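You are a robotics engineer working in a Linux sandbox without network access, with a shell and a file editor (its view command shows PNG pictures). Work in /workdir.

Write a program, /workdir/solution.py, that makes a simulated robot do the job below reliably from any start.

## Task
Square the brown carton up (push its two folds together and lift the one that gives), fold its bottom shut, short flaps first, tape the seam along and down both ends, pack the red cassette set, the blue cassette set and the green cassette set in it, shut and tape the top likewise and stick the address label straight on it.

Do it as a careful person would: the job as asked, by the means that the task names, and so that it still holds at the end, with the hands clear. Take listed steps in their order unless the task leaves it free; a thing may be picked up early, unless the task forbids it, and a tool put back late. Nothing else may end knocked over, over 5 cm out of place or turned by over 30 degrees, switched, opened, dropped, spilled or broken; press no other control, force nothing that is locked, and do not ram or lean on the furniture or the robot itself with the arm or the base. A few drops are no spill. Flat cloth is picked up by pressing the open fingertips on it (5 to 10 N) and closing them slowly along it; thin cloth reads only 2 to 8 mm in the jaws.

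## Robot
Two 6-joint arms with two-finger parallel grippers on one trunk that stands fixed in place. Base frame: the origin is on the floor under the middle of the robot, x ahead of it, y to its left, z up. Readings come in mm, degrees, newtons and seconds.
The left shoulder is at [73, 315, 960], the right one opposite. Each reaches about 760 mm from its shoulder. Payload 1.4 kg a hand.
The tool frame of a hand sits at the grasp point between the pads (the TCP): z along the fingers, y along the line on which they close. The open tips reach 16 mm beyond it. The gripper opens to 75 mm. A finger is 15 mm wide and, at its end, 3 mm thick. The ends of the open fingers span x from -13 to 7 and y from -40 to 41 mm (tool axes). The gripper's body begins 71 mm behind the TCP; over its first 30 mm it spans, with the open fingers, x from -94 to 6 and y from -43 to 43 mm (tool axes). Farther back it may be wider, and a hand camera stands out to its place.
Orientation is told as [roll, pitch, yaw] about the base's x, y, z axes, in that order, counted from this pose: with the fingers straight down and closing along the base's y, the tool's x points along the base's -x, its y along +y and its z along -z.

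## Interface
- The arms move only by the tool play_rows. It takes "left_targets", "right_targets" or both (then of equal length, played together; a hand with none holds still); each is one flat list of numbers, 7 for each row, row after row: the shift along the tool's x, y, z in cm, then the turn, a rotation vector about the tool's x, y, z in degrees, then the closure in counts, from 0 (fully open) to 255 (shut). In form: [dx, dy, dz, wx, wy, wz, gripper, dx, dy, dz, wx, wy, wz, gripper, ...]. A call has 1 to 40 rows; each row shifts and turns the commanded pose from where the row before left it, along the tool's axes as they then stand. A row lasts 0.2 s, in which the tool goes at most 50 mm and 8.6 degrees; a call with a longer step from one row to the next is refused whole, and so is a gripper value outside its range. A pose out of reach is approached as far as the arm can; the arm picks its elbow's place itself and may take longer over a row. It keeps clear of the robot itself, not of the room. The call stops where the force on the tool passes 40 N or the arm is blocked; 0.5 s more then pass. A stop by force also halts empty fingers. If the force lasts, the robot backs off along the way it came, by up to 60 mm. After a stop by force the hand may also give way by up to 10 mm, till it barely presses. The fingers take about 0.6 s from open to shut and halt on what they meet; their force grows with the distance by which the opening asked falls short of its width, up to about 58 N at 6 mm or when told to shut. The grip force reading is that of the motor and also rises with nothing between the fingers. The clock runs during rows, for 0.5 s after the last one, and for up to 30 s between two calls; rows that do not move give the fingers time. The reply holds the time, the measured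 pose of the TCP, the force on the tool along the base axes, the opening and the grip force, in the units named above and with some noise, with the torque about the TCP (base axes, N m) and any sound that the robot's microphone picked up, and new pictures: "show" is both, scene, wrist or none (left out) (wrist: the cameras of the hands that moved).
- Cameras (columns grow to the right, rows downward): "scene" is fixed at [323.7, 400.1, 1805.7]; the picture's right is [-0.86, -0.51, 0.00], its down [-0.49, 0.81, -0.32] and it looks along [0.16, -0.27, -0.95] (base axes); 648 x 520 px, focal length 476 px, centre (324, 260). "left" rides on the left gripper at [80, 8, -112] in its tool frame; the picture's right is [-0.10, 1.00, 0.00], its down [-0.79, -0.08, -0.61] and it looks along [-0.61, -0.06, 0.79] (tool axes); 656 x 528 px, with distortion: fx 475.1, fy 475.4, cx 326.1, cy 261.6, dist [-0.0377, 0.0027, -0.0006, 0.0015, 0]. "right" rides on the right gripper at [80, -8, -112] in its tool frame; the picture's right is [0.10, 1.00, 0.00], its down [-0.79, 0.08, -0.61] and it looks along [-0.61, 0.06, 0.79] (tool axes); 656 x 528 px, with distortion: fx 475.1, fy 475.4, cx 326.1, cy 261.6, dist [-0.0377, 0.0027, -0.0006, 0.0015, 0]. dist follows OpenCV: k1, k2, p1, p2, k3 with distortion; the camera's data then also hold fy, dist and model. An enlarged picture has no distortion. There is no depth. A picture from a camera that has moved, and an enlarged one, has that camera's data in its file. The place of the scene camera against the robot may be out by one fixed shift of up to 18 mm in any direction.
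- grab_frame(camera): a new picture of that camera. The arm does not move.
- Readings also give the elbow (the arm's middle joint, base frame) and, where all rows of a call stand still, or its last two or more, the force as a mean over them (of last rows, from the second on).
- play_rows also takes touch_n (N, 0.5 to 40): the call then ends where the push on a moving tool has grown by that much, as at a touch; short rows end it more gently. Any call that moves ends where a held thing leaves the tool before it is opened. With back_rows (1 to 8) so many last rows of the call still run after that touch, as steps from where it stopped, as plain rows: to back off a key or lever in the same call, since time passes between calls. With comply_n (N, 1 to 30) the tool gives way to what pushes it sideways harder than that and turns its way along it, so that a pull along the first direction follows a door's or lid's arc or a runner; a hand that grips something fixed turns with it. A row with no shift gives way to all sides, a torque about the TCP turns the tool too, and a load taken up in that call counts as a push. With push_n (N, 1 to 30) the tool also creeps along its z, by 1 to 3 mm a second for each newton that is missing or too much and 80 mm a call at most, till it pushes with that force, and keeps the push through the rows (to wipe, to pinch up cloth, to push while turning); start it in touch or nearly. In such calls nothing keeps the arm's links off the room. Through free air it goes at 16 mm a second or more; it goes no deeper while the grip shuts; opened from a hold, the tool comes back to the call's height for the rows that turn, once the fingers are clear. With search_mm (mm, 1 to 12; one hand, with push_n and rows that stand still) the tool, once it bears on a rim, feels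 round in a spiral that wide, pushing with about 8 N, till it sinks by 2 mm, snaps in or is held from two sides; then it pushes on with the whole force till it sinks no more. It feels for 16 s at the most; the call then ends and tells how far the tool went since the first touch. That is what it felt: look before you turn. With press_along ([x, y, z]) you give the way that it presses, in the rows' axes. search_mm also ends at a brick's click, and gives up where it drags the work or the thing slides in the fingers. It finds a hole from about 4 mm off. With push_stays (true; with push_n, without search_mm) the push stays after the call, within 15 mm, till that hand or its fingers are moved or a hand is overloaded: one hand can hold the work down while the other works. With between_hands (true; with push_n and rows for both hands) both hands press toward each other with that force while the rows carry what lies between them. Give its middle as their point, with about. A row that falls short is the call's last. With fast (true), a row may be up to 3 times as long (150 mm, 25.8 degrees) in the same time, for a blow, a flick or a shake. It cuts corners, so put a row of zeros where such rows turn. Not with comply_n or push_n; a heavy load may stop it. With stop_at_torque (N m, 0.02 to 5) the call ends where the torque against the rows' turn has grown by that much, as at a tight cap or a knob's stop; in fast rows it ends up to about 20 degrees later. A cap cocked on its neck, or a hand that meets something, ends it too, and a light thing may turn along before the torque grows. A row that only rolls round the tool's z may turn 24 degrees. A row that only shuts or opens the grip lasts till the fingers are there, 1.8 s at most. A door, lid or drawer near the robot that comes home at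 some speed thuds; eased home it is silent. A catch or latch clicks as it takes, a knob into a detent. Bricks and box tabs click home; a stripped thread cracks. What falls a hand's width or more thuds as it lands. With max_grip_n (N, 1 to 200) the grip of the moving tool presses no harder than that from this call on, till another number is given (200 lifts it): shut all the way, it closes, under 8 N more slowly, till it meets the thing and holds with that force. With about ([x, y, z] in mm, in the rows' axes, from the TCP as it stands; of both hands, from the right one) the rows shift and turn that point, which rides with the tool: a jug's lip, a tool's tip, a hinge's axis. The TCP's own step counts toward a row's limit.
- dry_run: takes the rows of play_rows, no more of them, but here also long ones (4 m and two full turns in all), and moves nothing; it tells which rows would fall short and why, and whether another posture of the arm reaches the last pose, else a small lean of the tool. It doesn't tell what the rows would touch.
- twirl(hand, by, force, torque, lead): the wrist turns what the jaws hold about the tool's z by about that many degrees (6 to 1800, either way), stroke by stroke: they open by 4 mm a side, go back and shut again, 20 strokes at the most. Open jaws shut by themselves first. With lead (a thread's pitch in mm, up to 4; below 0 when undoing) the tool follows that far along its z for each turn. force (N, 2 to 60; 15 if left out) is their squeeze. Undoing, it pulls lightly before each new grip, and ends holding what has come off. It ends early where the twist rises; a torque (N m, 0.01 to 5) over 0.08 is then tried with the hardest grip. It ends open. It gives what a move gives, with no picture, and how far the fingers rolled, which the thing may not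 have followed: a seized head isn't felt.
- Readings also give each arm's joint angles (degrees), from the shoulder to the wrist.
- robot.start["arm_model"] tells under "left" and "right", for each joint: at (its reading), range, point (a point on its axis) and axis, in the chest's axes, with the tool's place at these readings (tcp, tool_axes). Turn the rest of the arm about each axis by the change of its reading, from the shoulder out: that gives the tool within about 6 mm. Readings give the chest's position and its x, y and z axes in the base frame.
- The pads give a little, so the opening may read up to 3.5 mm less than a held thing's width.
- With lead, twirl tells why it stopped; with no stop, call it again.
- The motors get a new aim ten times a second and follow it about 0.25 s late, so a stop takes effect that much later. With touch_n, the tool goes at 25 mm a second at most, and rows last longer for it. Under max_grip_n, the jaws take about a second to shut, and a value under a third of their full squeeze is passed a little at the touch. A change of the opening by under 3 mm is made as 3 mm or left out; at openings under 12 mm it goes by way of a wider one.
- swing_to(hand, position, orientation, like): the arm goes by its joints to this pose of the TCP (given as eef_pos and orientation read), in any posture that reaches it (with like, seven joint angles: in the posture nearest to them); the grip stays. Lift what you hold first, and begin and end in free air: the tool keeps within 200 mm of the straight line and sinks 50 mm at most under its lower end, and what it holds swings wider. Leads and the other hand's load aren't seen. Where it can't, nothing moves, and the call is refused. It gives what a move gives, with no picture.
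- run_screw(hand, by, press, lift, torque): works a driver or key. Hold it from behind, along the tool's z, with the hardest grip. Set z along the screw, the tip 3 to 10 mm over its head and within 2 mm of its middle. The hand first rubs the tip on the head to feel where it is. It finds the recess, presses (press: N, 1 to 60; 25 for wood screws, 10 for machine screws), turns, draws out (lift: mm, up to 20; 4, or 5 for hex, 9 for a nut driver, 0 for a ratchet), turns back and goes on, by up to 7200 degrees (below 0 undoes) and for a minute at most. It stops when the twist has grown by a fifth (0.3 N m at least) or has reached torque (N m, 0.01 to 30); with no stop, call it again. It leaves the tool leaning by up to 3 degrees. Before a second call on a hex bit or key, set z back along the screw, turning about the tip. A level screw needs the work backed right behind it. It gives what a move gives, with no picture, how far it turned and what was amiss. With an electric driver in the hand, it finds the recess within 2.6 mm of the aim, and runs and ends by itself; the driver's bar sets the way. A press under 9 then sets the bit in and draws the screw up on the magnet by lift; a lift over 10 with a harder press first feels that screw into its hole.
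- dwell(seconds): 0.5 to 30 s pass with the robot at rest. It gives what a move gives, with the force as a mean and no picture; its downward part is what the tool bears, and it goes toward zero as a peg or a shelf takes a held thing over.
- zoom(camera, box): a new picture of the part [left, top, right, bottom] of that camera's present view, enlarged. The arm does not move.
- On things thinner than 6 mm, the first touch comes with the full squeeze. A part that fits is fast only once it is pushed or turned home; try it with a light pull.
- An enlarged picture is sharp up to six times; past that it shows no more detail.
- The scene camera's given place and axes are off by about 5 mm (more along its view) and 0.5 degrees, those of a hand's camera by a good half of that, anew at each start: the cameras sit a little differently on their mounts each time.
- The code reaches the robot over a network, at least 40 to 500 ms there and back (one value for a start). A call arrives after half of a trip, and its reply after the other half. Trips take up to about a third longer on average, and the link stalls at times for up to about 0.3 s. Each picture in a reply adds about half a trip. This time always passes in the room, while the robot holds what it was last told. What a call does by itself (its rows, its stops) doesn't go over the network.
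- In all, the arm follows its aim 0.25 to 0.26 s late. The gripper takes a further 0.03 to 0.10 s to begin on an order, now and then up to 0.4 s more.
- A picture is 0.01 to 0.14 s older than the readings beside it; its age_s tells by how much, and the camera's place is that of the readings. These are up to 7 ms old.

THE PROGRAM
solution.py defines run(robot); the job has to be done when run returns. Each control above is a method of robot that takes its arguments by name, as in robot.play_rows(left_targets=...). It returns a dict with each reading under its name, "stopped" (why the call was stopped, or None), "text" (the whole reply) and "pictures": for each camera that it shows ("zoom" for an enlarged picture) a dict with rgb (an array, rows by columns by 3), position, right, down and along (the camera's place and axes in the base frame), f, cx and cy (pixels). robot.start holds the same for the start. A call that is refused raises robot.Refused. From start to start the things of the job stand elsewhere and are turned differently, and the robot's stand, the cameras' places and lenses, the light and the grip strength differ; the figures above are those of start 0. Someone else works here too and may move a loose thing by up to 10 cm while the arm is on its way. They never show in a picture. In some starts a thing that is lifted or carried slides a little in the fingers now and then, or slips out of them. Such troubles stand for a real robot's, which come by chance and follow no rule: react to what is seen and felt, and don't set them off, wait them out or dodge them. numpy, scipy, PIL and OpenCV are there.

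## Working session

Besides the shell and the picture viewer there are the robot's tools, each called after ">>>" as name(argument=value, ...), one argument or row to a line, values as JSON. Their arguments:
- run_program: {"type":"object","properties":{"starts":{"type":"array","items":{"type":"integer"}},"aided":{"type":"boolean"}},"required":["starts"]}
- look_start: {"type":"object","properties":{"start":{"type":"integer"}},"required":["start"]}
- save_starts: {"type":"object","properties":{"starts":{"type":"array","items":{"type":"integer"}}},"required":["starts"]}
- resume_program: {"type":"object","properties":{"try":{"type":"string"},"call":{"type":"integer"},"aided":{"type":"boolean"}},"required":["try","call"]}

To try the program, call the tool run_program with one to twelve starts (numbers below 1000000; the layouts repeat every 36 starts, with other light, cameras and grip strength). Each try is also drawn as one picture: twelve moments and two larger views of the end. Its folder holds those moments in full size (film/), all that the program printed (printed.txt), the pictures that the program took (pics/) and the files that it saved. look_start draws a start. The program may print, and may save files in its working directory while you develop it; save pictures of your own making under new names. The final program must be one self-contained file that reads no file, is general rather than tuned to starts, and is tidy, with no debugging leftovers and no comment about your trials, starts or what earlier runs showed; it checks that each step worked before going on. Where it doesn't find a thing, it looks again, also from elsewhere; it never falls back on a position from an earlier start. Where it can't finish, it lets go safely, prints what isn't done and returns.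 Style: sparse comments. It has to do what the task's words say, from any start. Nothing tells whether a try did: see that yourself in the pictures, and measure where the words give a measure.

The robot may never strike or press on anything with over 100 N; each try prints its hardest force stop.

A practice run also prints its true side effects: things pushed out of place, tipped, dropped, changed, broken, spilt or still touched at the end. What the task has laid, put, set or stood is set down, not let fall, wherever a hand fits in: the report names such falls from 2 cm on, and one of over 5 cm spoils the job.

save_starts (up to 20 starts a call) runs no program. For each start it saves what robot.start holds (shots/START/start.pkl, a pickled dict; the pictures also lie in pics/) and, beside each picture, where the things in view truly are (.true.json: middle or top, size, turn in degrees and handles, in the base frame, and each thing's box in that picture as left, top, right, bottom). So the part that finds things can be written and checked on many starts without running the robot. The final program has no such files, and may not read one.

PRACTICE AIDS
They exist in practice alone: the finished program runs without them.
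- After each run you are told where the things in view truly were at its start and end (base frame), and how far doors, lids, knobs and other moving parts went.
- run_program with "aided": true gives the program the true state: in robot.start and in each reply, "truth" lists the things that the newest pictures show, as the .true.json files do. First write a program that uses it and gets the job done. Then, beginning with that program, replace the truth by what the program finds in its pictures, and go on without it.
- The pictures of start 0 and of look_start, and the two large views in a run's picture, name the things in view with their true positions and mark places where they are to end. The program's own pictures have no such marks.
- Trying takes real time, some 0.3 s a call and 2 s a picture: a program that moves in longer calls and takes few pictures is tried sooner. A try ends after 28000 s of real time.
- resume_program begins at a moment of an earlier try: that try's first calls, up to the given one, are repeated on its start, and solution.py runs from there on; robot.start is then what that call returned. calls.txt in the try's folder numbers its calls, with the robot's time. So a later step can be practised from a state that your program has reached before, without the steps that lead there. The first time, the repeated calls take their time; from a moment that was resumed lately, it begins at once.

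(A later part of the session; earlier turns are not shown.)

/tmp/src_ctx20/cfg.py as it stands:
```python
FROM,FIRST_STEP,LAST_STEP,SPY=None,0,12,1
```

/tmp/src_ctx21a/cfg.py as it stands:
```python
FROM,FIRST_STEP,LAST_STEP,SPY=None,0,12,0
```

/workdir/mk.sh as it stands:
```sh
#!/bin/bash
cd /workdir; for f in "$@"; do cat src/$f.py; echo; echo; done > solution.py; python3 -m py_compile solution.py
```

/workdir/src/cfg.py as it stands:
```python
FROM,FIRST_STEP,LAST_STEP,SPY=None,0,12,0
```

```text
truly, at the end (base frame, mm): brown carton middle [448.0, -101.0, 790.0], turned 138.0 degrees; address label middle [479.0, -67.0, 840.0], turned -133.0 degrees; brown carton right top flap middle [446.0, 0.0, 834.0], turned to 89.8 degrees (shut 90.0, open 0.0); brown carton front top flap middle [472.0, -74.0, 838.0], turned to 90.2 degrees (shut 90.0, open 0.0); brown carton back top flap middle [516.0, -17.0, 838.0], turned to 90.2 degrees (shut 90.0, open 0.0); brown carton right wall middle [419.0, 23.0, 790.0], turned to 87.6 degrees (shut 90.0, open 0.0); brown carton left top flap middle [542.0, -91.0, 834.0], turned to 89.8 degrees (shut 90.0, open 0.0); brown carton back wall middle [540.0, 10.0, 790.0], turned to 92.4 degrees (shut 90.0, open 0.0); brown carton left wall middle [570.0, -114.0, 790.0], turned to 87.6 degrees (shut 90.0, open 0.0); label feeder middle [382.0, -313.0, 777.0], turned -75.0 degrees; red tape gun middle [600.0, -362.0, 769.0], turned -97.0 degrees
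truly, parts that move: brown carton back bottom flap turns from 90 (shut) to 0 (open) degrees: 0 at the start, -15 to 90.3 on the way, 90 at the end; brown carton front bottom flap turns from 90 (shut) to 0 (open) degrees: 0 at the start, -0.8 to 90.3 on the way, 90 at the end; brown carton left bottom flap turns from 90 (shut) to 0 (open) degrees: 0 at the start, -1.5 to 99 on the way, 89.7 at the end; brown carton back wall turns from 90 (shut) to 0 (open) degrees: 178 at the start, 62 to 178 on the way, 92.4 at the end; brown carton left wall turns from 90 (shut) to 0 (open) degrees: 2 at the start, 2 to 118 on the way, 87.6 at the end; brown carton back top flap turns from 90 (shut) to 0 (open) degrees: 0 at the start, -0.4 to 90.2 on the way, 90.2 at the end; brown carton front top flap turns from 90 (shut) to 0 (open) degrees: 0 at the start, -1.2 to 90.4 on the way, 90.2 at the end; brown carton left top flap turns from 90 (shut) to 0 (open) degrees: 0 at the start, -1.1 to 96.7 on the way, 89.8 at the end

start 148: the program ran to its end; ended at 1686 s after 779 calls; force stops 0; side effects: none; picture: runs/093_start148/film.png
truly, at the start (base frame, mm): brown carton middle [406.0, -96.0, 742.0], turned 17.0 degrees; cassette set middle [507.0, 121.0, 776.0], turned -166.0 degrees; brown carton inside top [418.0, -136.0, 813.0], turned 17.0 degrees; cassette set middle [522.0, 195.0, 776.0], turned 177.0 degrees; cassette set middle [324.0, 311.0, 776.0], turned 40.0 degrees; address label middle [369.0, -415.0, 815.0], turned -102.0 degrees; brown carton left bottom flap middle [401.0, -181.0, 748.0], turned to 0.0 degrees (shut 90.0, open 0.0); brown carton left wall middle [377.0, -104.0, 748.0], turned to 2.0 degrees (shut 90.0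, open 0.0); brown carton front bottom flap middle [430.0, -176.0, 742.0], turned to 0.0 degrees (shut 90.0, open 0.0); brown carton left top flap middle [354.0, -28.0, 748.0], turned to 0.0 degrees (shut 90.0, open 0.0); brown carton front top flap middle [381.0, -15.0, 742.0], turned to 0.0 degrees (shut 90.0, open 0.0); label feeder middle [394.0, -421.0, 777.0], turned -102.0 degrees; brown carton back bottom flap middle [564.0, -135.0, 751.0], turned to 0.0 degrees (shut 90.0, open 0.0); brown carton back wall middle [540.0, -55.0, 751.0], turned to 178.0 degrees (shut 90.0, open 0.0); brown carton back top flap middle [515.0, 26.0, 751.0], turned to 0.0 degrees (shut 90.0, open 0.0); red tape gun middle [576.0, -428.0, 769.0], turned -94.0 degrees
truly, at the end (base frame, mm): brown carton middle [439.0, -100.0, 790.0], turned 139.0 degrees; address label middle [469.0, -71.0, 841.0], turned -132.0 degrees; brown carton right top flap middle [436.0, -1.0, 834.0], turned to 89.7 degrees (shut 90.0, open 0.0); brown carton front top flap middle [463.0, -73.0, 838.0], turned to 90.0 degrees (shut 90.0, open 0.0); brown carton back top flap middle [508.0, -17.0, 838.0], turned to 89.5 degrees (shut 90.0, open 0.0); brown carton right wall middle [409.0, 22.0, 790.0], turned to 89.0 degrees (shut 90.0, open 0.0); brown carton left top flap middle [535.0, -88.0, 834.0], turned to 89.7 degrees (shut 90.0, open 0.0); brown carton back wall middle [532.0, 10.0, 790.0], turned to 91.0 degrees (shut 90.0, open 0.0); label feeder middle [394.0, -421.0, 777.0], turned -102.0 degrees; brown carton left wall middle [563.0, -111.0, 790.0], turned to 89.0 degrees (shut 90.0, open 0.0); red tape gun middle [566.0, -423.0, 769.0], turned -96.0 degrees; leaflet middle [755.0, 55.0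, 873.0], turned -82.0 degrees
truly, parts that move: brown carton left bottom flap turns from 90 (shut) to 0 (open) degrees: 0 at the start, -0.8 to 99.1 on the way, 89.7 at the end; brown carton left wall turns from 90 (shut) to 0 (open) degrees: 2 at the start, 2 to 116.3 on the way, 89 at the end; brown carton front bottom flap turns from 90 (shut) to 0 (open) degrees: 0 at the start, -2 to 90.3 on the way, 90 at the end; brown carton left top flap turns from 90 (shut) to 0 (open) degrees: 0 at the start, 0 to 95.7 on the way, 89.7 at the end; brown carton front top flap turns from 90 (shut) to 0 (open) degrees: 0 at the start, -1.3 to 90.3 on the way, 90 at the end; brown carton back bottom flap turns from 90 (shut) to 0 (open) degrees: 0 at the start, -13.8 to 90.3 on the way, 90 at the end; brown carton back wall turns from 90 (shut) to 0 (open) degrees: 178 at the start, 63.7 to 178 on the way, 91 at the end; brown carton back top flap turns from 90 (shut) to 0 (open) degrees: 0 at the start, -0.9 to 89.5 on the way, 89.5 at the end

start 149: the program ran to its end; ended at 1518 s after 758 calls; force stops 0; side effects: none; picture: runs/093_start149/film.png
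truly, at the start (base frame, mm): brown carton middle [437.0, 33.0, 742.0], turned -3.0 degrees; cassette set middle [431.0, 241.0, 776.0], turned 172.0 degrees; brown carton inside top [435.0, -9.0, 813.0], turned -3.0 degrees; cassette set middle [541.0, 329.0, 776.0], turned 86.0 degrees; cassette set middle [377.0, 378.0, 776.0], turned -100.0 degrees; address label middle [362.0, -202.0, 815.0], turned -101.0 degrees; brown carton left bottom flap middle [403.0, -45.0, 748.0], turned to 0.0 degrees (shut 90.0, open 0.0); brown carton left wall middle [406.0, 35.0, 748.0], turned to 2.0 degrees (shut 90.0, open 0.0); brown carton front bottom flap middle [432.0, -50.0, 742.0], turned to 0.0 degrees (shut 90.0, open 0.0); brown carton left top flap middle [410.0, 115.0, 748.0], turned to 0.0 degrees (shut 90.0, open 0.0); label feeder middle [387.0, -207.0, 777.0], turned -101.0 degrees; brown carton front top flap middle [441.0, 117.0, 742.0], turned to 0.0 degrees (shut 90.0, open 0.0); brown carton back bottom flap middle [572.0, -57.0, 751.0], turned to 0.0 degrees (shut 90.0, open 0.0); brown carton back wall middle [576.0, 26.0, 751.0], turned to 178.0 degrees (shut 90.0, open 0.0); brown carton back top flap middle [580.0, 110.0, 751.0], turned to 0.0 degrees (shut 90.0, open 0.0)
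truly, at the end (base frame, mm): brown carton middle [534.0, 10.0, 790.0], turned -37.0 degrees; address label middle [477.0, -72.0, 840.0], turned -126.0 degrees; brown carton left top flap middle [438.0, -8.0, 834.0], turned to 89.8 degrees (shut 90.0, open 0.0); brown carton left wall middle [409.0, 13.0, 790.0], turned to 89.9 degrees (shut 90.0, open 0.0); brown carton back top flap middle [469.0, -77.0, 838.0], turned to 90.1 degrees (shut 90.0, open 0.0); brown carton front top flap middle [512.0, -19.0, 838.0], turned to 89.9 degrees (shut 90.0, open 0.0); brown carton back wall middle [447.0, -105.0, 790.0], turned to 90.1 degrees (shut 90.0, open 0.0); brown carton left bottom flap middle [438.0, -8.0, 745.0], turned to 89.7 degrees (shut 90.0, open 0.0); brown carton right top flap middle [543.0, -88.0, 834.0], turned to 89.8 degrees (shut 90.0, open 0.0); label feeder middle [387.0, -207.0, 777.0], turned -101.0 degrees; brown carton right wall middle [572.0, -109.0, 790.0], turned to 89.9 degrees (shut 90.0, open 0.0); red tape gun middle [559.0, -355.0, 769.0], turned -96.0 degrees
truly, parts that move: brown carton left bottom flap turns from 90 (shut) to 0 (open) degrees: 0 at the start, -0.1 to 97.3 on the way, 89.7 at the end; brown carton left wall turns from 90 (shut) to 0 (open) degrees: 2 at the start, 2 to 120.8 on the way, 89.9 at the end; brown carton front bottom flap turns from 90 (shut) to 0 (open) degrees: 0 at the start, -0.9 to 90.1 on the way, 90 at the end; brown carton left top flap turns from 90 (shut) to 0 (open) degrees: 0 at the start, 0 to 100.4 on the way, 89.8 at the end; brown carton front top flap turns from 90 (shut) to 0 (open) degrees: 0 at the start, -0.1 to 90 on the way, 89.9 at the end; brown carton back bottom flap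 turns from 90 (shut) to 0 (open) degrees: 0 at the start, -15.5 to 90.3 on the way, 90 at the end; brown carton back wall turns from 90 (shut) to 0 (open) degrees: 178 at the start, 59.2 to 178 on the way, 90.1 at the end; brown carton back top flap turns from 90 (shut) to 0 (open) degrees: 0 at the start, -0.9 to 90.3 on the way, 90.1 at the end

start 150: the program ran to its end; ended at 320 s after 195 calls; force stops 0; side effects: none; picture: runs/093_start150/film.png
truly, at the start (base frame, mm): cassette set middle [486.0, 301.0, 776.0], turned 6.0 degrees; brown carton inside top [437.0, 153.0, 813.0], turned -105.0 degrees; cassette set middle [508.0, 391.0, 776.0], turned -14.0 degrees; cassette set middle [370.0, 483.0, 776.0], turned 64.0 degrees; address label middle [374.0, -157.0, 815.0], turned -112.0 degrees; label feeder middle [398.0, -166.0, 777.0], turned -112.0 degrees; red tape gun middle [608.0, -273.0, 769.0], turned -94.0 degrees; brown carton right top flap middle [511.0, -43.0, 744.0], turned to -0.0 degrees (shut 90.0, open 0.0)
truly, at the end (base frame, mm): brown carton middle [389.0, 152.0, 742.0], turned -83.0 degrees; cassette set middle [486.0, 301.0, 776.0], turned 6.0 degrees; brown carton inside top [347.0, 147.0, 813.0], turned -83.0 degrees; cassette set middle [508.0, 391.0, 776.0], turned -14.0 degrees; cassette set middle [370.0, 483.0, 776.0], turned 64.0 degrees; address label middle [374.0, -157.0, 815.0], turned -112.0 degrees; brown carton left bottom flap middle [306.0, 172.0, 748.0], turned to 0.4 degrees (shut 90.0, open 0.0)
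truly, parts that move: brown carton right top flap turns from 90 (shut) to 0 (open) degrees: -0 at the start, -0.1 to -0 on the way, -0.1 at the end; brown carton back top flap turns from 90 (shut) to 0 (open) degrees: 0 at the start, 0 to 0.6 on the way, 0.5 at the end; brown carton front top flap turns from 90 (shut) to 0 (open) degrees: 0 at the start, 0 to 0 on the way, 0 at the end; brown carton left top flap turns from 90 (shut) to 0 (open) degrees: 0 at the start, 0 to 0 on the way, 0 at the end; brown carton back wall turns from 90 (shut) to 0 (open) degrees: 178 at the start, 178 to 178 on the way, 178 at the end; brown carton left wall turns from 90 (shut) to 0 (open) degrees: 2 at the start, 2 to 2 on the way, 2 at the end; brown carton left bottom flap turns from 90 (shut) to 0 (open) degrees: 0 at the start, 0 to 0.5 on the way, 0.4 at the end; brown carton back bottom flap turns from 90 (shut) to 0 (open) degrees: 0 at the start, 0 to 0.5 on the way, 0.5 at the end

start 151: the program ran to its end; ended at 1261 s after 699 calls; force stops 0; side effects: none; picture: runs/093_start151/film.png
truly, at the start (base frame, mm): cassette set middle [532.0, 156.0, 776.0], turned -6.0 degrees; brown carton inside top [488.0, -45.0, 814.0], turned -97.0 degrees; cassette set middle [611.0, 258.0, 776.0], turned -171.0 degrees; cassette set middle [463.0, 408.0, 776.0], turned -111.0 degrees; address label middle [419.0, -389.0, 815.0], turned -112.0 degrees; label feeder middle [443.0, -398.0, 777.0], turned -112.0 degrees; brown carton left bottom flap middle [454.0, -10.0, 748.0], turned to 0.0 degrees (shut 90.0, open 0.0); brown carton front bottom flap middle [446.0, -40.0, 742.0], turned to 0.0 degrees (shut 90.0, open 0.0); brown carton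 left wall middle [533.0, -19.0, 748.0], turned to 2.0 degrees (shut 90.0, open 0.0); brown carton right bottom flap middle [431.0, -209.0, 744.0], turned to -0.0 degrees (shut 90.0, open 0.0); brown carton back bottom flap middle [431.0, -179.0, 750.0], turned to 0.0 degrees (shut 90.0, open 0.0); brown carton left top flap middle [613.0, -28.0, 748.0], turned to 0.0 degrees (shut 90.0, open 0.0); brown carton right wall middle [510.0, -218.0, 744.0], turned to 2.0 degrees (shut 90.0, open 0.0); brown carton front top flap middle [613.0, -59.0, 742.0], turned to 0.0 degrees (shut 90.0, open 0.0)
truly, at the end (base frame, mm): brown carton middle [436.0, -101.0, 790.0], turned 138.0 degrees; address label middle [467.0, -66.0, 840.0], turned -130.0 degrees; brown carton right top flap middle [433.0, -2.0, 834.0], turned to 89.9 degrees (shut 90.0, open 0.0); brown carton front top flap middle [460.0, -74.0, 838.0], turned to 90.2 degrees (shut 90.0, open 0.0); brown carton right wall middle [406.0, 21.0, 790.0], turned to 88.7 degrees (shut 90.0, open 0.0); brown carton back top flap middle [505.0, -18.0, 838.0], turned to 90.2 degrees (shut 90.0, open 0.0); brown carton left top flap middle [531.0, -91.0, 834.0], turned to 89.9 degrees (shut 90.0, open 0.0); brown carton back wall middle [529.0, 9.0, 790.0], turned to 91.3 degrees (shut 90.0, open 0.0); brown carton left wall middle [559.0, -114.0, 790.0], turned to 88.7 degrees (shut 90.0, open 0.0); label feeder middle [443.0, -398.0, 777.0], turned -112.0 degrees
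truly, parts that move: brown carton left bottom flap turns from 90 (shut) to 0 (open) degrees: 0 at the start, -1.5 to 99.2 on the way, 89.7 at the end; brown carton front bottom flap turns from 90 (shut) to 0 (open) degrees: 0 at the start, -0.7 to 90.3 on the way, 90 at the end; brown carton left wall turns from 90 (shut) to 0 (open) degrees: 2 at the start, 2 to 119.8 on the way, 88.7 at the end; brown carton right bottom flap turns from 90 (shut) to 0 (open) degrees: -0 at the start, -0.1 to 96.7 on the way, 89.7 at the end; brown carton back bottom flap turns from 90 (shut) to 0 (open) degrees: 0 at the start, -13.9 to 90 on the way, 90 at the end; brown carton left top flap turns from 90 (shut) to 0 (open) degrees: 0 at the start, 0 to 96.5 on the way, 89.9 at the end; brown carton right wall turns from 90 (shut) to 0 (open) degrees: 2 at the start, 2 to 119.8 on the way, 88.7 at the end; brown carton front top flap turns from 90 (shut) to 0 (open) degrees: 0 at the start, -1.4 to 90.4 on the way, 90.2 at the end

start 152: the program ran to its end; ended at 1613 s after 935 calls; force stops 2, the hardest at 48 N; side effects: none; picture: runs/093_start152/film.png
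truly, at the start (base frame, mm): brown carton middle [465.0, 146.0, 742.0], turned -150.0 degrees; cassette set middle [276.0, 320.0, 776.0], turned -85.0 degrees; brown carton inside top [444.0, 182.0, 813.0], turned -150.0 degrees; cassette set middle [501.0, 380.0, 776.0], turned 121.0 degrees; cassette set middle [346.0, 448.0, 776.0], turned -25.0 degrees; address label middle [339.0, -298.0, 815.0], turned -114.0 degrees; brown carton right wall middle [317.0, 60.0, 744.0], turned to 2.0 degrees (shut 90.0, open 0.0); brown carton back wall middle [344.0, 76.0, 751.0], turned to 178.0 degrees (shut 90.0, open 0.0); brown carton right top flap middle [358.0, -9.0, 744.0], turned to -0.0 degrees (shut 90.0, open 0.0); brown carton right bottom flap middle [278.0, 130.0, 744.0], turned to -0.0 degrees (shut 90.0, open 0.0); brown carton back top flap middle [386.0, 3.0, 751.0], turned to 0.0 degrees (shut 90.0, open 0.0); brown carton back bottom flap middle [302.0, 148.0, 751.0], turned to 0.0 degrees (shut 90.0, open 0.0); brown carton front bottom flap middle [423.0, 218.0, 742.0], turned to 0.0 degrees (shut 90.0, open 0.0); brown carton left bottom flap middle [451.0, 230.0, 748.0], turned to 0.0 degrees (shut 90.0, open 0.0); brown carton front top flap middle [507.0, 73.0, 742.0], turned to 0.0 degrees (shut 90.0, open 0.0); brown carton left wall middle [491.0, 161.0, 748.0], turned to 2.0 degrees (shut 90.0, open 0.0)
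truly, at the end (base frame, mm): brown carton middle [444.0, -9.0, 790.0], turned 148.0 degrees; address label middle [465.0, 31.0, 840.0], turned -123.0 degrees; brown carton right top flap middle [425.0, 87.0, 834.0], turned to 89.9 degrees (shut 90.0, open 0.0); brown carton right wall middle [395.0, 106.0, 790.0], turned to 89.5 degrees (shut 90.0, open 0.0); brown carton front top flap middle [463.0, 21.0, 838.0], turned to 90.2 degrees (shut 90.0, open 0.0); brown carton back top flap middle [500.0, 83.0, 838.0], turned to 90.2 degrees (shut 90.0, open 0.0); brown carton back wall middle [519.0, 114.0, 790.0], turned to 90.5 degrees (shut 90.0, open 0.0); brown carton left top flap middle [537.0, 17.0, 834.0], turned to 89.9 degrees (shut 90.0, open 0.0); brown carton left wall middle [568.0, -2.0, 790.0], turned to 89.5 degrees (shut 90.0, open 0.0); label feeder middle [363.0, -309.0, 777.0], turned -114.0 degrees
truly, parts that move: brown carton right wall turns from 90 (shut) to 0 (open) degrees: 2 at the start, 2 to 120.1 on the way, 89.5 at the end; brown carton back wall turns from 90 (shut) to 0 (open) degrees: 178 at the start, 59.9 to 178 on the way, 90.5 at the end; brown carton right top flap turns from 90 (shut) to 0 (open) degrees: -0 at the start, -1.8 to 100.9 on the way, 89.9 at the end; brown carton right bottom flap turns from 90 (shut) to 0 (open) degrees: -0 at the start, -0 to 97 on the way, 89.7 at the end; brown carton back top flap turns from 90 (shut) to 0 (open) degrees: 0 at the start, -2.3 to 90.3 on the way, 90.2 at the end; brown carton back bottom flap turns from 90 (shut) to 0 (open) degrees: 0 at the start, -12.9 to 90.3 on the way, 90 at the end; brown carton front bottom flap turns from 90 (shut) to 0 (open) degrees: 0 at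 the start, -0.2 to 90.3 on the way, 90 at the end; brown carton left bottom flap turns from 90 (shut) to 0 (open) degrees: 0 at the start, -1.5 to 100 on the way, 89.7 at the end

start 153: the program ran to its end; ended at 1258 s after 701 calls; force stops 0; side effects: none; picture: runs/093_start153/film.png
truly, at the start (base frame, mm): brown carton middle [380.0, 98.0, 742.0], turned -86.0 degrees; cassette set middle [518.0, 291.0, 776.0], turned -29.0 degrees; brown carton inside top [338.0, 96.0, 813.0], turned -86.0 degrees; cassette set middle [512.0, 481.0, 776.0], turned 123.0 degrees; cassette set middle [387.0, 351.0, 776.0], turned -68.0 degrees; address label middle [349.0, -262.0, 815.0], turned -87.0 degrees; brown carton back bottom flap middle [306.0, -47.0, 751.0], turned to 0.0 degrees (shut 90.0, open 0.0); brown carton front bottom flap middle [296.0, 93.0, 742.0], turned to 0.0 degrees (shut 90.0, open 0.0); brown carton left bottom flap middle [298.0, 123.0, 748.0], turned to 0.0 degrees (shut 90.0, open 0.0); brown carton back wall middle [390.0, -41.0, 751.0], turned to 178.0 degrees (shut 90.0, open 0.0); brown carton left wall middle [378.0, 129.0, 748.0], turned to 2.0 degrees (shut 90.0, open 0.0); brown carton back top flap middle [473.0, -35.0, 751.0], turned to 0.0 degrees (shut 90.0, open 0.0); brown carton front top flap middle [464.0, 104.0, 742.0], turned to 0.0 degrees (shut 90.0, open 0.0); brown carton left top flap middle [458.0, 134.0, 748.0], turned to 0.0 degrees (shut 90.0, open 0.0); label feeder middle [375.0, -261.0, 777.0], turned -87.0 degrees
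truly, at the end (base frame, mm): brown carton middle [548.0, 66.0, 790.0], turned -43.0 degrees; address label middle [486.0, -8.0, 840.0], turned -133.0 degrees; brown carton left top flap middle [452.0, 58.0, 834.0], turned to 89.9 degrees (shut 90.0, open 0.0); brown carton front top flap middle [524.0, 39.0, 838.0], turned to 90.2 degrees (shut 90.0, open 0.0); brown carton back top flap middle [477.0, -15.0, 838.0], turned to 90.2 degrees (shut 90.0, open 0.0); brown carton left wall middle [426.0, 82.0, 790.0], turned to 88.9 degrees (shut 90.0, open 0.0); brown carton right top flap middle [548.0, -33.0, 834.0], turned to 89.9 degrees (shut 90.0, open 0.0); brown carton back wall middle [452.0, -41.0, 790.0], turned to 91.1 degrees (shut 90.0, open 0.0); brown carton right wall middle [575.0, -57.0, 790.0], turned to 88.9 degrees (shut 90.0, open 0.0); label feeder middle [375.0, -261.0, 777.0], turned -87.0 degrees; leaflet middle [808.0, -3.0, 873.0], turned -72.0 degrees; red tape gun middle [554.0, -305.0, 769.0], turned -91.0 degrees
truly, parts that move: brown carton back bottom flap turns from 90 (shut) to 0 (open) degrees: 0 at the start, -14.7 to 90.4 on the way, 90 at the end; brown carton front bottom flap turns from 90 (shut) to 0 (open) degrees: 0 at the start, -0.6 to 90.3 on the way, 90 at the end; brown carton left bottom flap turns from 90 (shut) to 0 (open) degrees: 0 at the start, 0 to 97.2 on the way, 89.7 at the end; brown carton back wall turns from 90 (shut) to 0 (open) degrees: 178 at the start, 60.6 to 178 on the way, 91.1 at the end; brown carton left wall turns from 90 (shut) to 0 (open) degrees: 2 at the start, 2 to 119.4 on the way, 88.9 at the end; brown carton back top flap turns from 90 (shut) to 0 (open) degrees: 0 at the start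, -0.8 to 90.4 on the way, 90.2 at the end; brown carton front top flap turns from 90 (shut) to 0 (open) degrees: 0 at the start, -2 to 90.3 on the way, 90.2 at the end; brown carton left top flap turns from 90 (shut) to 0 (open) degrees: 0 at the start, -2.4 to 100.8 on the way, 89.9 at the end

start 154: the program ran to its end; ended at 1293 s after 720 calls; force stops 1, the hardest at 47 N; side effects: none; picture: runs/093_start154/film.png
truly, at the start (base frame, mm): brown carton middle [515.0, 100.0, 742.0], turned -90.0 degrees; cassette set middle [570.0, 335.0, 776.0], turned 9.0 degrees; brown carton inside top [473.0, 100.0, 813.0], turned -90.0 degrees; cassette set middle [392.0, 260.0, 776.0], turned 41.0 degrees; cassette set middle [571.0, 432.0, 776.0], turned 152.0 degrees; address label middle [455.0, -280.0, 815.0], turned -90.0 degrees; brown carton back bottom flap middle [431.0, -40.0, 751.0], turned to 0.0 degrees (shut 90.0, open 0.0); brown carton right bottom flap middle [435.0, -70.0, 744.0], turned to -0.0 degrees (shut 90.0, open 0.0); brown carton left bottom flap middle [435.0, 130.0, 748.0], turned to 0.0 degrees (shut 90.0, open 0.0); brown carton front bottom flap middle [431.0, 100.0, 742.0], turned to 0.0 degrees (shut 90.0, open 0.0); brown carton back wall middle [515.0, -40.0, 751.0], turned to 178.0 degrees (shut 90.0, open 0.0); brown carton left wall middle [515.0, 130.0, 748.0], turned to 2.0 degrees (shut 90.0, open 0.0); label feeder middle [481.0, -280.0, 777.0], turned -90.0 degrees; brown carton back top flap middle [599.0, -40.0, 751.0], turned to 0.0 degrees (shut 90.0, open 0.0); brown carton left top flap middle [595.0, 130.0, 748.0], turned to 0.0 degrees (shut 90.0, open 0.0); brown carton front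 top flap middle [599.0, 100.0, 742.0], turned to 0.0 degrees (shut 90.0, open 0.0)
truly, at the end (base frame, mm): brown carton middle [444.0, -98.0, 790.0], turned 138.0 degrees; address label middle [477.0, -64.0, 840.0], turned -131.0 degrees; brown carton right top flap middle [442.0, 2.0, 834.0], turned to 89.8 degrees (shut 90.0, open 0.0); brown carton back top flap middle [513.0, -15.0, 838.0], turned to 90.1 degrees (shut 90.0, open 0.0); brown carton front top flap middle [468.0, -71.0, 838.0], turned to 90.2 degrees (shut 90.0, open 0.0); brown carton right wall middle [415.0, 25.0, 790.0], turned to 88.4 degrees (shut 90.0, open 0.0); brown carton left top flap middle [539.0, -88.0, 834.0], turned to 89.8 degrees (shut 90.0, open 0.0); brown carton back wall middle [537.0, 12.0, 790.0], turned to 91.6 degrees (shut 90.0, open 0.0); brown carton left wall middle [567.0, -111.0, 790.0], turned to 88.4 degrees (shut 90.0, open 0.0); label feeder middle [481.0, -280.0, 777.0], turned -90.0 degrees
truly, parts that move: brown carton back bottom flap turns from 90 (shut) to 0 (open) degrees: 0 at the start, -13.6 to 90.3 on the way, 90 at the end; brown carton right bottom flap turns from 90 (shut) to 0 (open) degrees: -0 at the start, -0.1 to 98.9 on the way, 89.7 at the end; brown carton left bottom flap turns from 90 (shut) to 0 (open) degrees: 0 at the start, 0 to 98.5 on the way, 89.7 at the end; brown carton front bottom flap turns from 90 (shut) to 0 (open) degrees: 0 at the start, -1.2 to 90.3 on the way, 90 at the end; brown carton back wall turns from 90 (shut) to 0 (open) degrees: 178 at the start, 59.5 to 178 on the way, 91.6 at the end; brown carton left wall turns from 90 (shut) to 0 (open) degrees: 2 at the start, 2 to 120.5 on the way, 88.4 at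 the end; brown carton back top flap turns from 90 (shut) to 0 (open) degrees: 0 at the start, -1.2 to 90.2 on the way, 90.1 at the end; brown carton left top flap turns from 90 (shut) to 0 (open) degrees: 0 at the start, 0 to 98.6 on the way, 89.8 at the end

start 155: the program ran to its end; ended at 1433 s after 729 calls; force stops 0; side effects: none; picture: runs/093_start155/film.png
truly, at the start (base frame, mm): brown carton middle [497.0, 55.0, 742.0], turned -79.0 degrees; cassette set middle [456.0, 328.0, 776.0], turned -143.0 degrees; brown carton inside top [456.0, 47.0, 813.0], turned -79.0 degrees; cassette set middle [584.0, 310.0, 776.0], turned 128.0 degrees; cassette set middle [626.0, 459.0, 776.0], turned -24.0 degrees; address label middle [397.0, -278.0, 815.0], turned -88.0 degrees; brown carton front bottom flap middle [415.0, 38.0, 742.0], turned to 0.0 degrees (shut 90.0, open 0.0); brown carton back bottom flap middle [443.0, -99.0, 751.0], turned to 0.0 degrees (shut 90.0, open 0.0); brown carton left bottom flap middle [413.0, 69.0, 748.0], turned to 0.0 degrees (shut 90.0, open 0.0); brown carton right bottom flap middle [453.0, -127.0, 744.0], turned to -0.0 degrees (shut 90.0, open 0.0); brown carton left wall middle [491.0, 85.0, 748.0], turned to 2.0 degrees (shut 90.0, open 0.0); brown carton back wall middle [525.0, -82.0, 751.0], turned to 178.0 degrees (shut 90.0, open 0.0); label feeder middle [423.0, -277.0, 777.0], turned -88.0 degrees; brown carton left top flap middle [570.0, 101.0, 748.0], turned to 0.0 degrees (shut 90.0, open 0.0); brown carton front top flap middle [579.0, 72.0, 742.0], turned to 0.0 degrees (shut 90.0, open 0.0); brown carton back top flap middle [607.0, -65.0, 751.0], turned to 0.0 degrees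 (shut 90.0, open 0.0)
truly, at the end (base frame, mm): brown carton middle [449.0, -99.0, 790.0], turned 139.0 degrees; address label middle [478.0, -63.0, 840.0], turned -130.0 degrees; brown carton right top flap middle [444.0, 2.0, 834.0], turned to 89.8 degrees (shut 90.0, open 0.0); brown carton back top flap middle [515.0, -13.0, 838.0], turned to 90.0 degrees (shut 90.0, open 0.0); brown carton front top flap middle [472.0, -72.0, 838.0], turned to 90.1 degrees (shut 90.0, open 0.0); brown carton right wall middle [416.0, 24.0, 790.0], turned to 87.6 degrees (shut 90.0, open 0.0); brown carton left top flap middle [543.0, -86.0, 834.0], turned to 89.8 degrees (shut 90.0, open 0.0); brown carton back wall middle [538.0, 14.0, 790.0], turned to 92.4 degrees (shut 90.0, open 0.0); brown carton left wall middle [571.0, -108.0, 790.0], turned to 87.6 degrees (shut 90.0, open 0.0); label feeder middle [423.0, -277.0, 777.0], turned -88.0 degrees
truly, parts that move: brown carton front bottom flap turns from 90 (shut) to 0 (open) degrees: 0 at the start, -1.1 to 90.3 on the way, 90 at the end; brown carton back bottom flap turns from 90 (shut) to 0 (open) degrees: 0 at the start, -13.3 to 90.3 on the way, 90 at the end; brown carton left bottom flap turns from 90 (shut) to 0 (open) degrees: 0 at the start, -1.5 to 100.6 on the way, 89.7 at the end; brown carton right bottom flap turns from 90 (shut) to 0 (open) degrees: -0 at the start, -0.1 to 97.4 on the way, 89.7 at the end; brown carton left wall turns from 90 (shut) to 0 (open) degrees: 2 at the start, 2 to 118.9 on the way, 87.6 at the end; brown carton back wall turns from 90 (shut) to 0 (open) degrees: 178 at the start, 61.1 to 178 on the way, 92.4 at the end; brown carton left top flap turns from 90 (shut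) to 0 (open) degrees: 0 at the start, 0 to 97 on the way, 89.8 at the end; brown carton front top flap turns from 90 (shut) to 0 (open) degrees: 0 at the start, -1.1 to 90.3 on the way, 90.1 at the end
```

```bash
cd /workdir; for d in runs/093_*; do echo $d; grep -E 'TROUBLE|Error|GAVE|STOP|DONE|holds' $d/log.txt | grep -v 'out of reach' | cut -c1-220; done
```

```text
runs/093_start144
STOP 696.7 stopped in row 18 (right hand): the held thing left the tool; the commanded pose is now the measured one
holds? 0.0
STOP 942.0 stopped in row 6 (left hand): the held thing left the tool; the commanded pose is now the measured one
holds? 0.0
TROUBLE NoWay('the right arm cannot get to its place') tape take_gun reach travel travel_path
TROUBLE NoWay('the right arm cannot get to its place') tape take_gun reach travel travel_path
TROUBLE NoWay('the right arm cannot get to its place') tape take_gun reach travel travel_path
GAVE UP the right arm cannot get to its place
runs/093_start145
STOP 747.2 stopped in row 1 (left hand): the arm was blocked (hand on something outside); the commanded pose is now the measured one
DONE
runs/093_start146
STOP 885.8 stopped in row 3 (left hand): the force on the tool passed its limit at 62 N (the readings are from after the stop); the commanded pose is now the measured one
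STOP 1117.4 stopped in row 7 (right hand): the held thing left the tool; the commanded pose is now the measured one
holds? 0.0
DONE
runs/093_start147
STOP 627.4 stopped in row 7 (right hand): the held thing left the tool; the commanded pose is now the measured one
holds? 0.0
STOP 1018.9 stopped in row 5 (left hand): the held thing left the tool; the commanded pose is now the measured one
holds? 0.0
DONE
runs/093_start148
STOP 907.7 stopped in row 15 (left hand): the held thing left the tool; the commanded pose is now the measured one
holds? 0.0
STOP 945.5 stopped in row 4 (left hand): the held thing left the tool; the commanded pose is now the measured one
holds? 0.0
DONE
runs/093_start149
DONE
runs/093_start150
TROUBLE NoWay('the arms cannot both get to their places') make_room bring_carton slide travel_both
TROUBLE NoWay('the arms cannot both get to their places') make_room bring_carton slide travel_both
TROUBLE NoWay('the arms cannot both get to their places') make_room bring_carton slide travel_both
GAVE UP the arms cannot both get to their places
runs/093_start151
STOP 1136.0 stopped in row 19 (right hand): the held thing left the tool; the commanded pose is now the measured one
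holds? 0.4
TROUBLE Slipped('a thing keeps slipping out of the fingers') stick_label peel_label play
DONE
runs/093_start152
STOP 289.9 stopped in row 2 (left hand): the force on the tool passed its limit at 42 N (the readings are from after the stop); the commanded pose is now the measured one
STOP 367.2 stopped in row 26 (right hand): the arm was blocked (hand on something outside); the commanded pose is now the measured one
STOP 447.4 stopped in row 2 (left hand): the force on the tool passed its limit at 48 N (the readings are from after the stop); the commanded pose is now the measured one
STOP 934.4 stopped in row 7 (left hand): the held thing left the tool; the commanded pose is now the measured one
holds? 0.0
STOP 1054.5 stopped in row 12 (left hand): the held thing left the tool; the commanded pose is now the measured one
holds? 0.0
TROUBLE Trouble('the place for the blue cassette set is not free') pack move_cassette
DONE
runs/093_start153
DONE
runs/093_start154
STOP 669.4 stopped in row 16 (right hand): the arm was blocked; the commanded pose is now the measured one
STOP 1176.2 stopped in row 6 (right hand): the force on the tool passed its limit at 47 N (the readings are from after the stop); the commanded pose is now the measured one
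DONE
runs/093_start155
STOP 700.9 stopped in row 3 (right hand): the held thing left the tool; the commanded pose is now the measured one
holds? 21.8
DONE
```

```bash
cd /workdir; wc -l src/*.py; cat mk3.sh; cat ends.sh
```

```text
   108 src/bench.py
    69 src/box.py
   102 src/calib.py
    57 src/cam.py
   359 src/carry.py
     1 src/cfg.py
   102 src/dbg.py
   167 src/erect.py
   123 src/eyes.py
    95 src/find.py
   270 src/flat.py
   158 src/kin.py
   239 src/label.py
    92 src/main.py
   370 src/motion.py
    46 src/pack.py
     1 src/res.py
   134 src/see.py
   160 src/shut.py
   140 src/shut_ctx10.py
    94 src/shut_old.py
    96 src/space.py
   228 src/steps.py
   306 src/tape.py
    24 src/tape_old.py
   149 src/turn.py
    11 src/x0.py
    30 src/x1.py
     5 src/x10.py
    46 src/x11.py
    11 src/x12.py
    22 src/x13.py
    16 src/x2.py
    23 src/x3.py
    16 src/x4.py
    37 src/x5.py
    50 src/x6.py
    30 src/x7.py
    20 src/x8.py
    22 src/x9.py
    31 src/x_basic.py
     5 src/xe.py
     7 src/xspy.py
  4072 total
#!/bin/bash
# mk3.sh LAST_STEP [RUN CKPT [extra part]] : dev build; prints the call to resume from
cd /workdir; P="kin space cam calib box see find motion eyes bench carry flat erect shut tape turn pack label main dbg"
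for p in $P; do touch src/$p.py; done
if [ -n "$2" ] && [ "$2" != - ]; then f=$(ls -d /workdir/runs/$2*| head -1)/ck_$3.pkl; n=${FIRST:-$(( ${3//[!0-9]/} + 1 ))}; python3 -c "import pickle;print('resume','$f',pickle.load(open('$f','rb'))['call'])"; echo "FROM,FIRST_STEP,LAST_STEP,SPY='$f',$n,$1,${SPY:-1}" > src/cfg.py
else echo "FROM,FIRST_STEP,LAST_STEP,SPY=None,0,$1,${SPY:-1}" > src/cfg.py; fi
./mk.sh $P cfg $4
#!/bin/bash
# ends.sh RUN : last step and troubles of each start of a run
cd /workdir; for d in $(ls -d runs/$1* | sort -V); do echo "${d#*start}: $(grep '^>>' $d/log.txt | tail -1 | cut -c4-) | $(grep -E '^(DONE|GAVE UP)' $d/log.txt) | stops $(grep -c '^STOP' $d/log.txt) | $(grep checkpoint $d/log.txt | tail -1 | cut -d' ' -f4-)"; awk '/^>>/{s=$2} /^TROUBLE/{print "      ["s"] "$0}' $d/log.txt | cut -c1-200; grep -A30 'Traceback\|File "sol' $d/log.txt | grep -E 'Error' | cut -c1-200; done
```

```bash
cd /workdir; cut -c1-230 runs/093_start150/log.txt | tail -60; ls runs/093_start150
```

```text
>> 0 survey the table
== checkpoint 0 call 96 t 138.0 cpu 15.5
>> 1 find the things
spot 8 [470.  30. -25.]
turning (435 100 14) 5
standing 5.1 [430.  10. -20.]
opening [ 460.  -40. -105.] 4.5
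== checkpoint 1 call 96 t 138.0 cpu 103.8
>> 2 make room
  seen [469.   78.  746.1] -104.8 2 [0. 0. 0. 0.] | W 2.0  ([460.   74.5 746.5]) ((-105.0 0))
bring [ 486.9  145.6 -104.8] [ 460.  -40. -105.] False 17
slide 13.5 [ 486.9  145.6 -104.8] [ 460.  -40. -105.]
moved? [ 0.2 -0.5 -1.   0.1] 100.0 1400
  seen [404.2  87.8 746.1] -82.7 2 [0. 0. 0. 0.] | W 2.0  () ()
bring [395.4 157.2 -82.7] [ 460.  -40. -105.] False 19
slide 1.1 [395.4 157.2 -82.7] [ 460.  -40. -105.]
TROUBLE NoWay('the arms cannot both get to their places') make_room bring_carton slide travel_both
REACH , approached as far as the arm can: row 7 (row 7: joint 4 at its end (1 is at the shoulder); short by 4.0 mm and 0.0 degrees) right_eef_pos: [267.3, -474.5, 107
resync left [ 0.1  0.7 -2.   1.2  0.3  0.2]
  seen [405.8  85.1 746.1] -83.4 2 [0. 0. 0. 0.] | W 2.0  ([397.   82.5 746.5]) ((-83.0 0))
  seen [406.2  85.8 746.1] -83.5 2 [0. 0. 0. 0.] | W 2.0  ([397.   82.5 746.5]) ((-83.0 0))
bring [398.2 155.3 -83.5] [ 460.  -40. -105.] False 20
slide 0.6 [398.2 155.3 -83.5] [ 460.  -40. -105.]
TROUBLE NoWay('the arms cannot both get to their places') make_room bring_carton slide travel_both
  seen [405.7  85.6 746.1] -83.4 2 [0. 0. 0. 0.] | W 2.0  ([397.   82.5 746.5]) ((-83.0 0))
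  seen [405.8  85.6 746.1] -83.3 2 [0. 0. 0. 0.] | W 2.0  ([397.   82.5 746.5]) ((-83.0 0))
bring [397.6 155.1 -83.3] [ 460.  -40. -105.] False 20
slide 0.7 [397.6 155.1 -83.3] [ 460.  -40. -105.]
TROUBLE NoWay('the arms cannot both get to their places') make_room bring_carton slide travel_both
REACH , approached as far as the arm can: row 7 (row 7: joint 4 at its end (1 is at the shoulder); short by 11.0 mm and 0.0 degrees) right_eef_pos: [267.9, -475.1, 10
STOP 315.2 out of reach
GAVE UP the arms cannot both get to their places
calls.txt
ck_0.pkl
ck_1.pkl
film
film.png
log.txt
pics
printed.txt
solution.py
views.pkl
```

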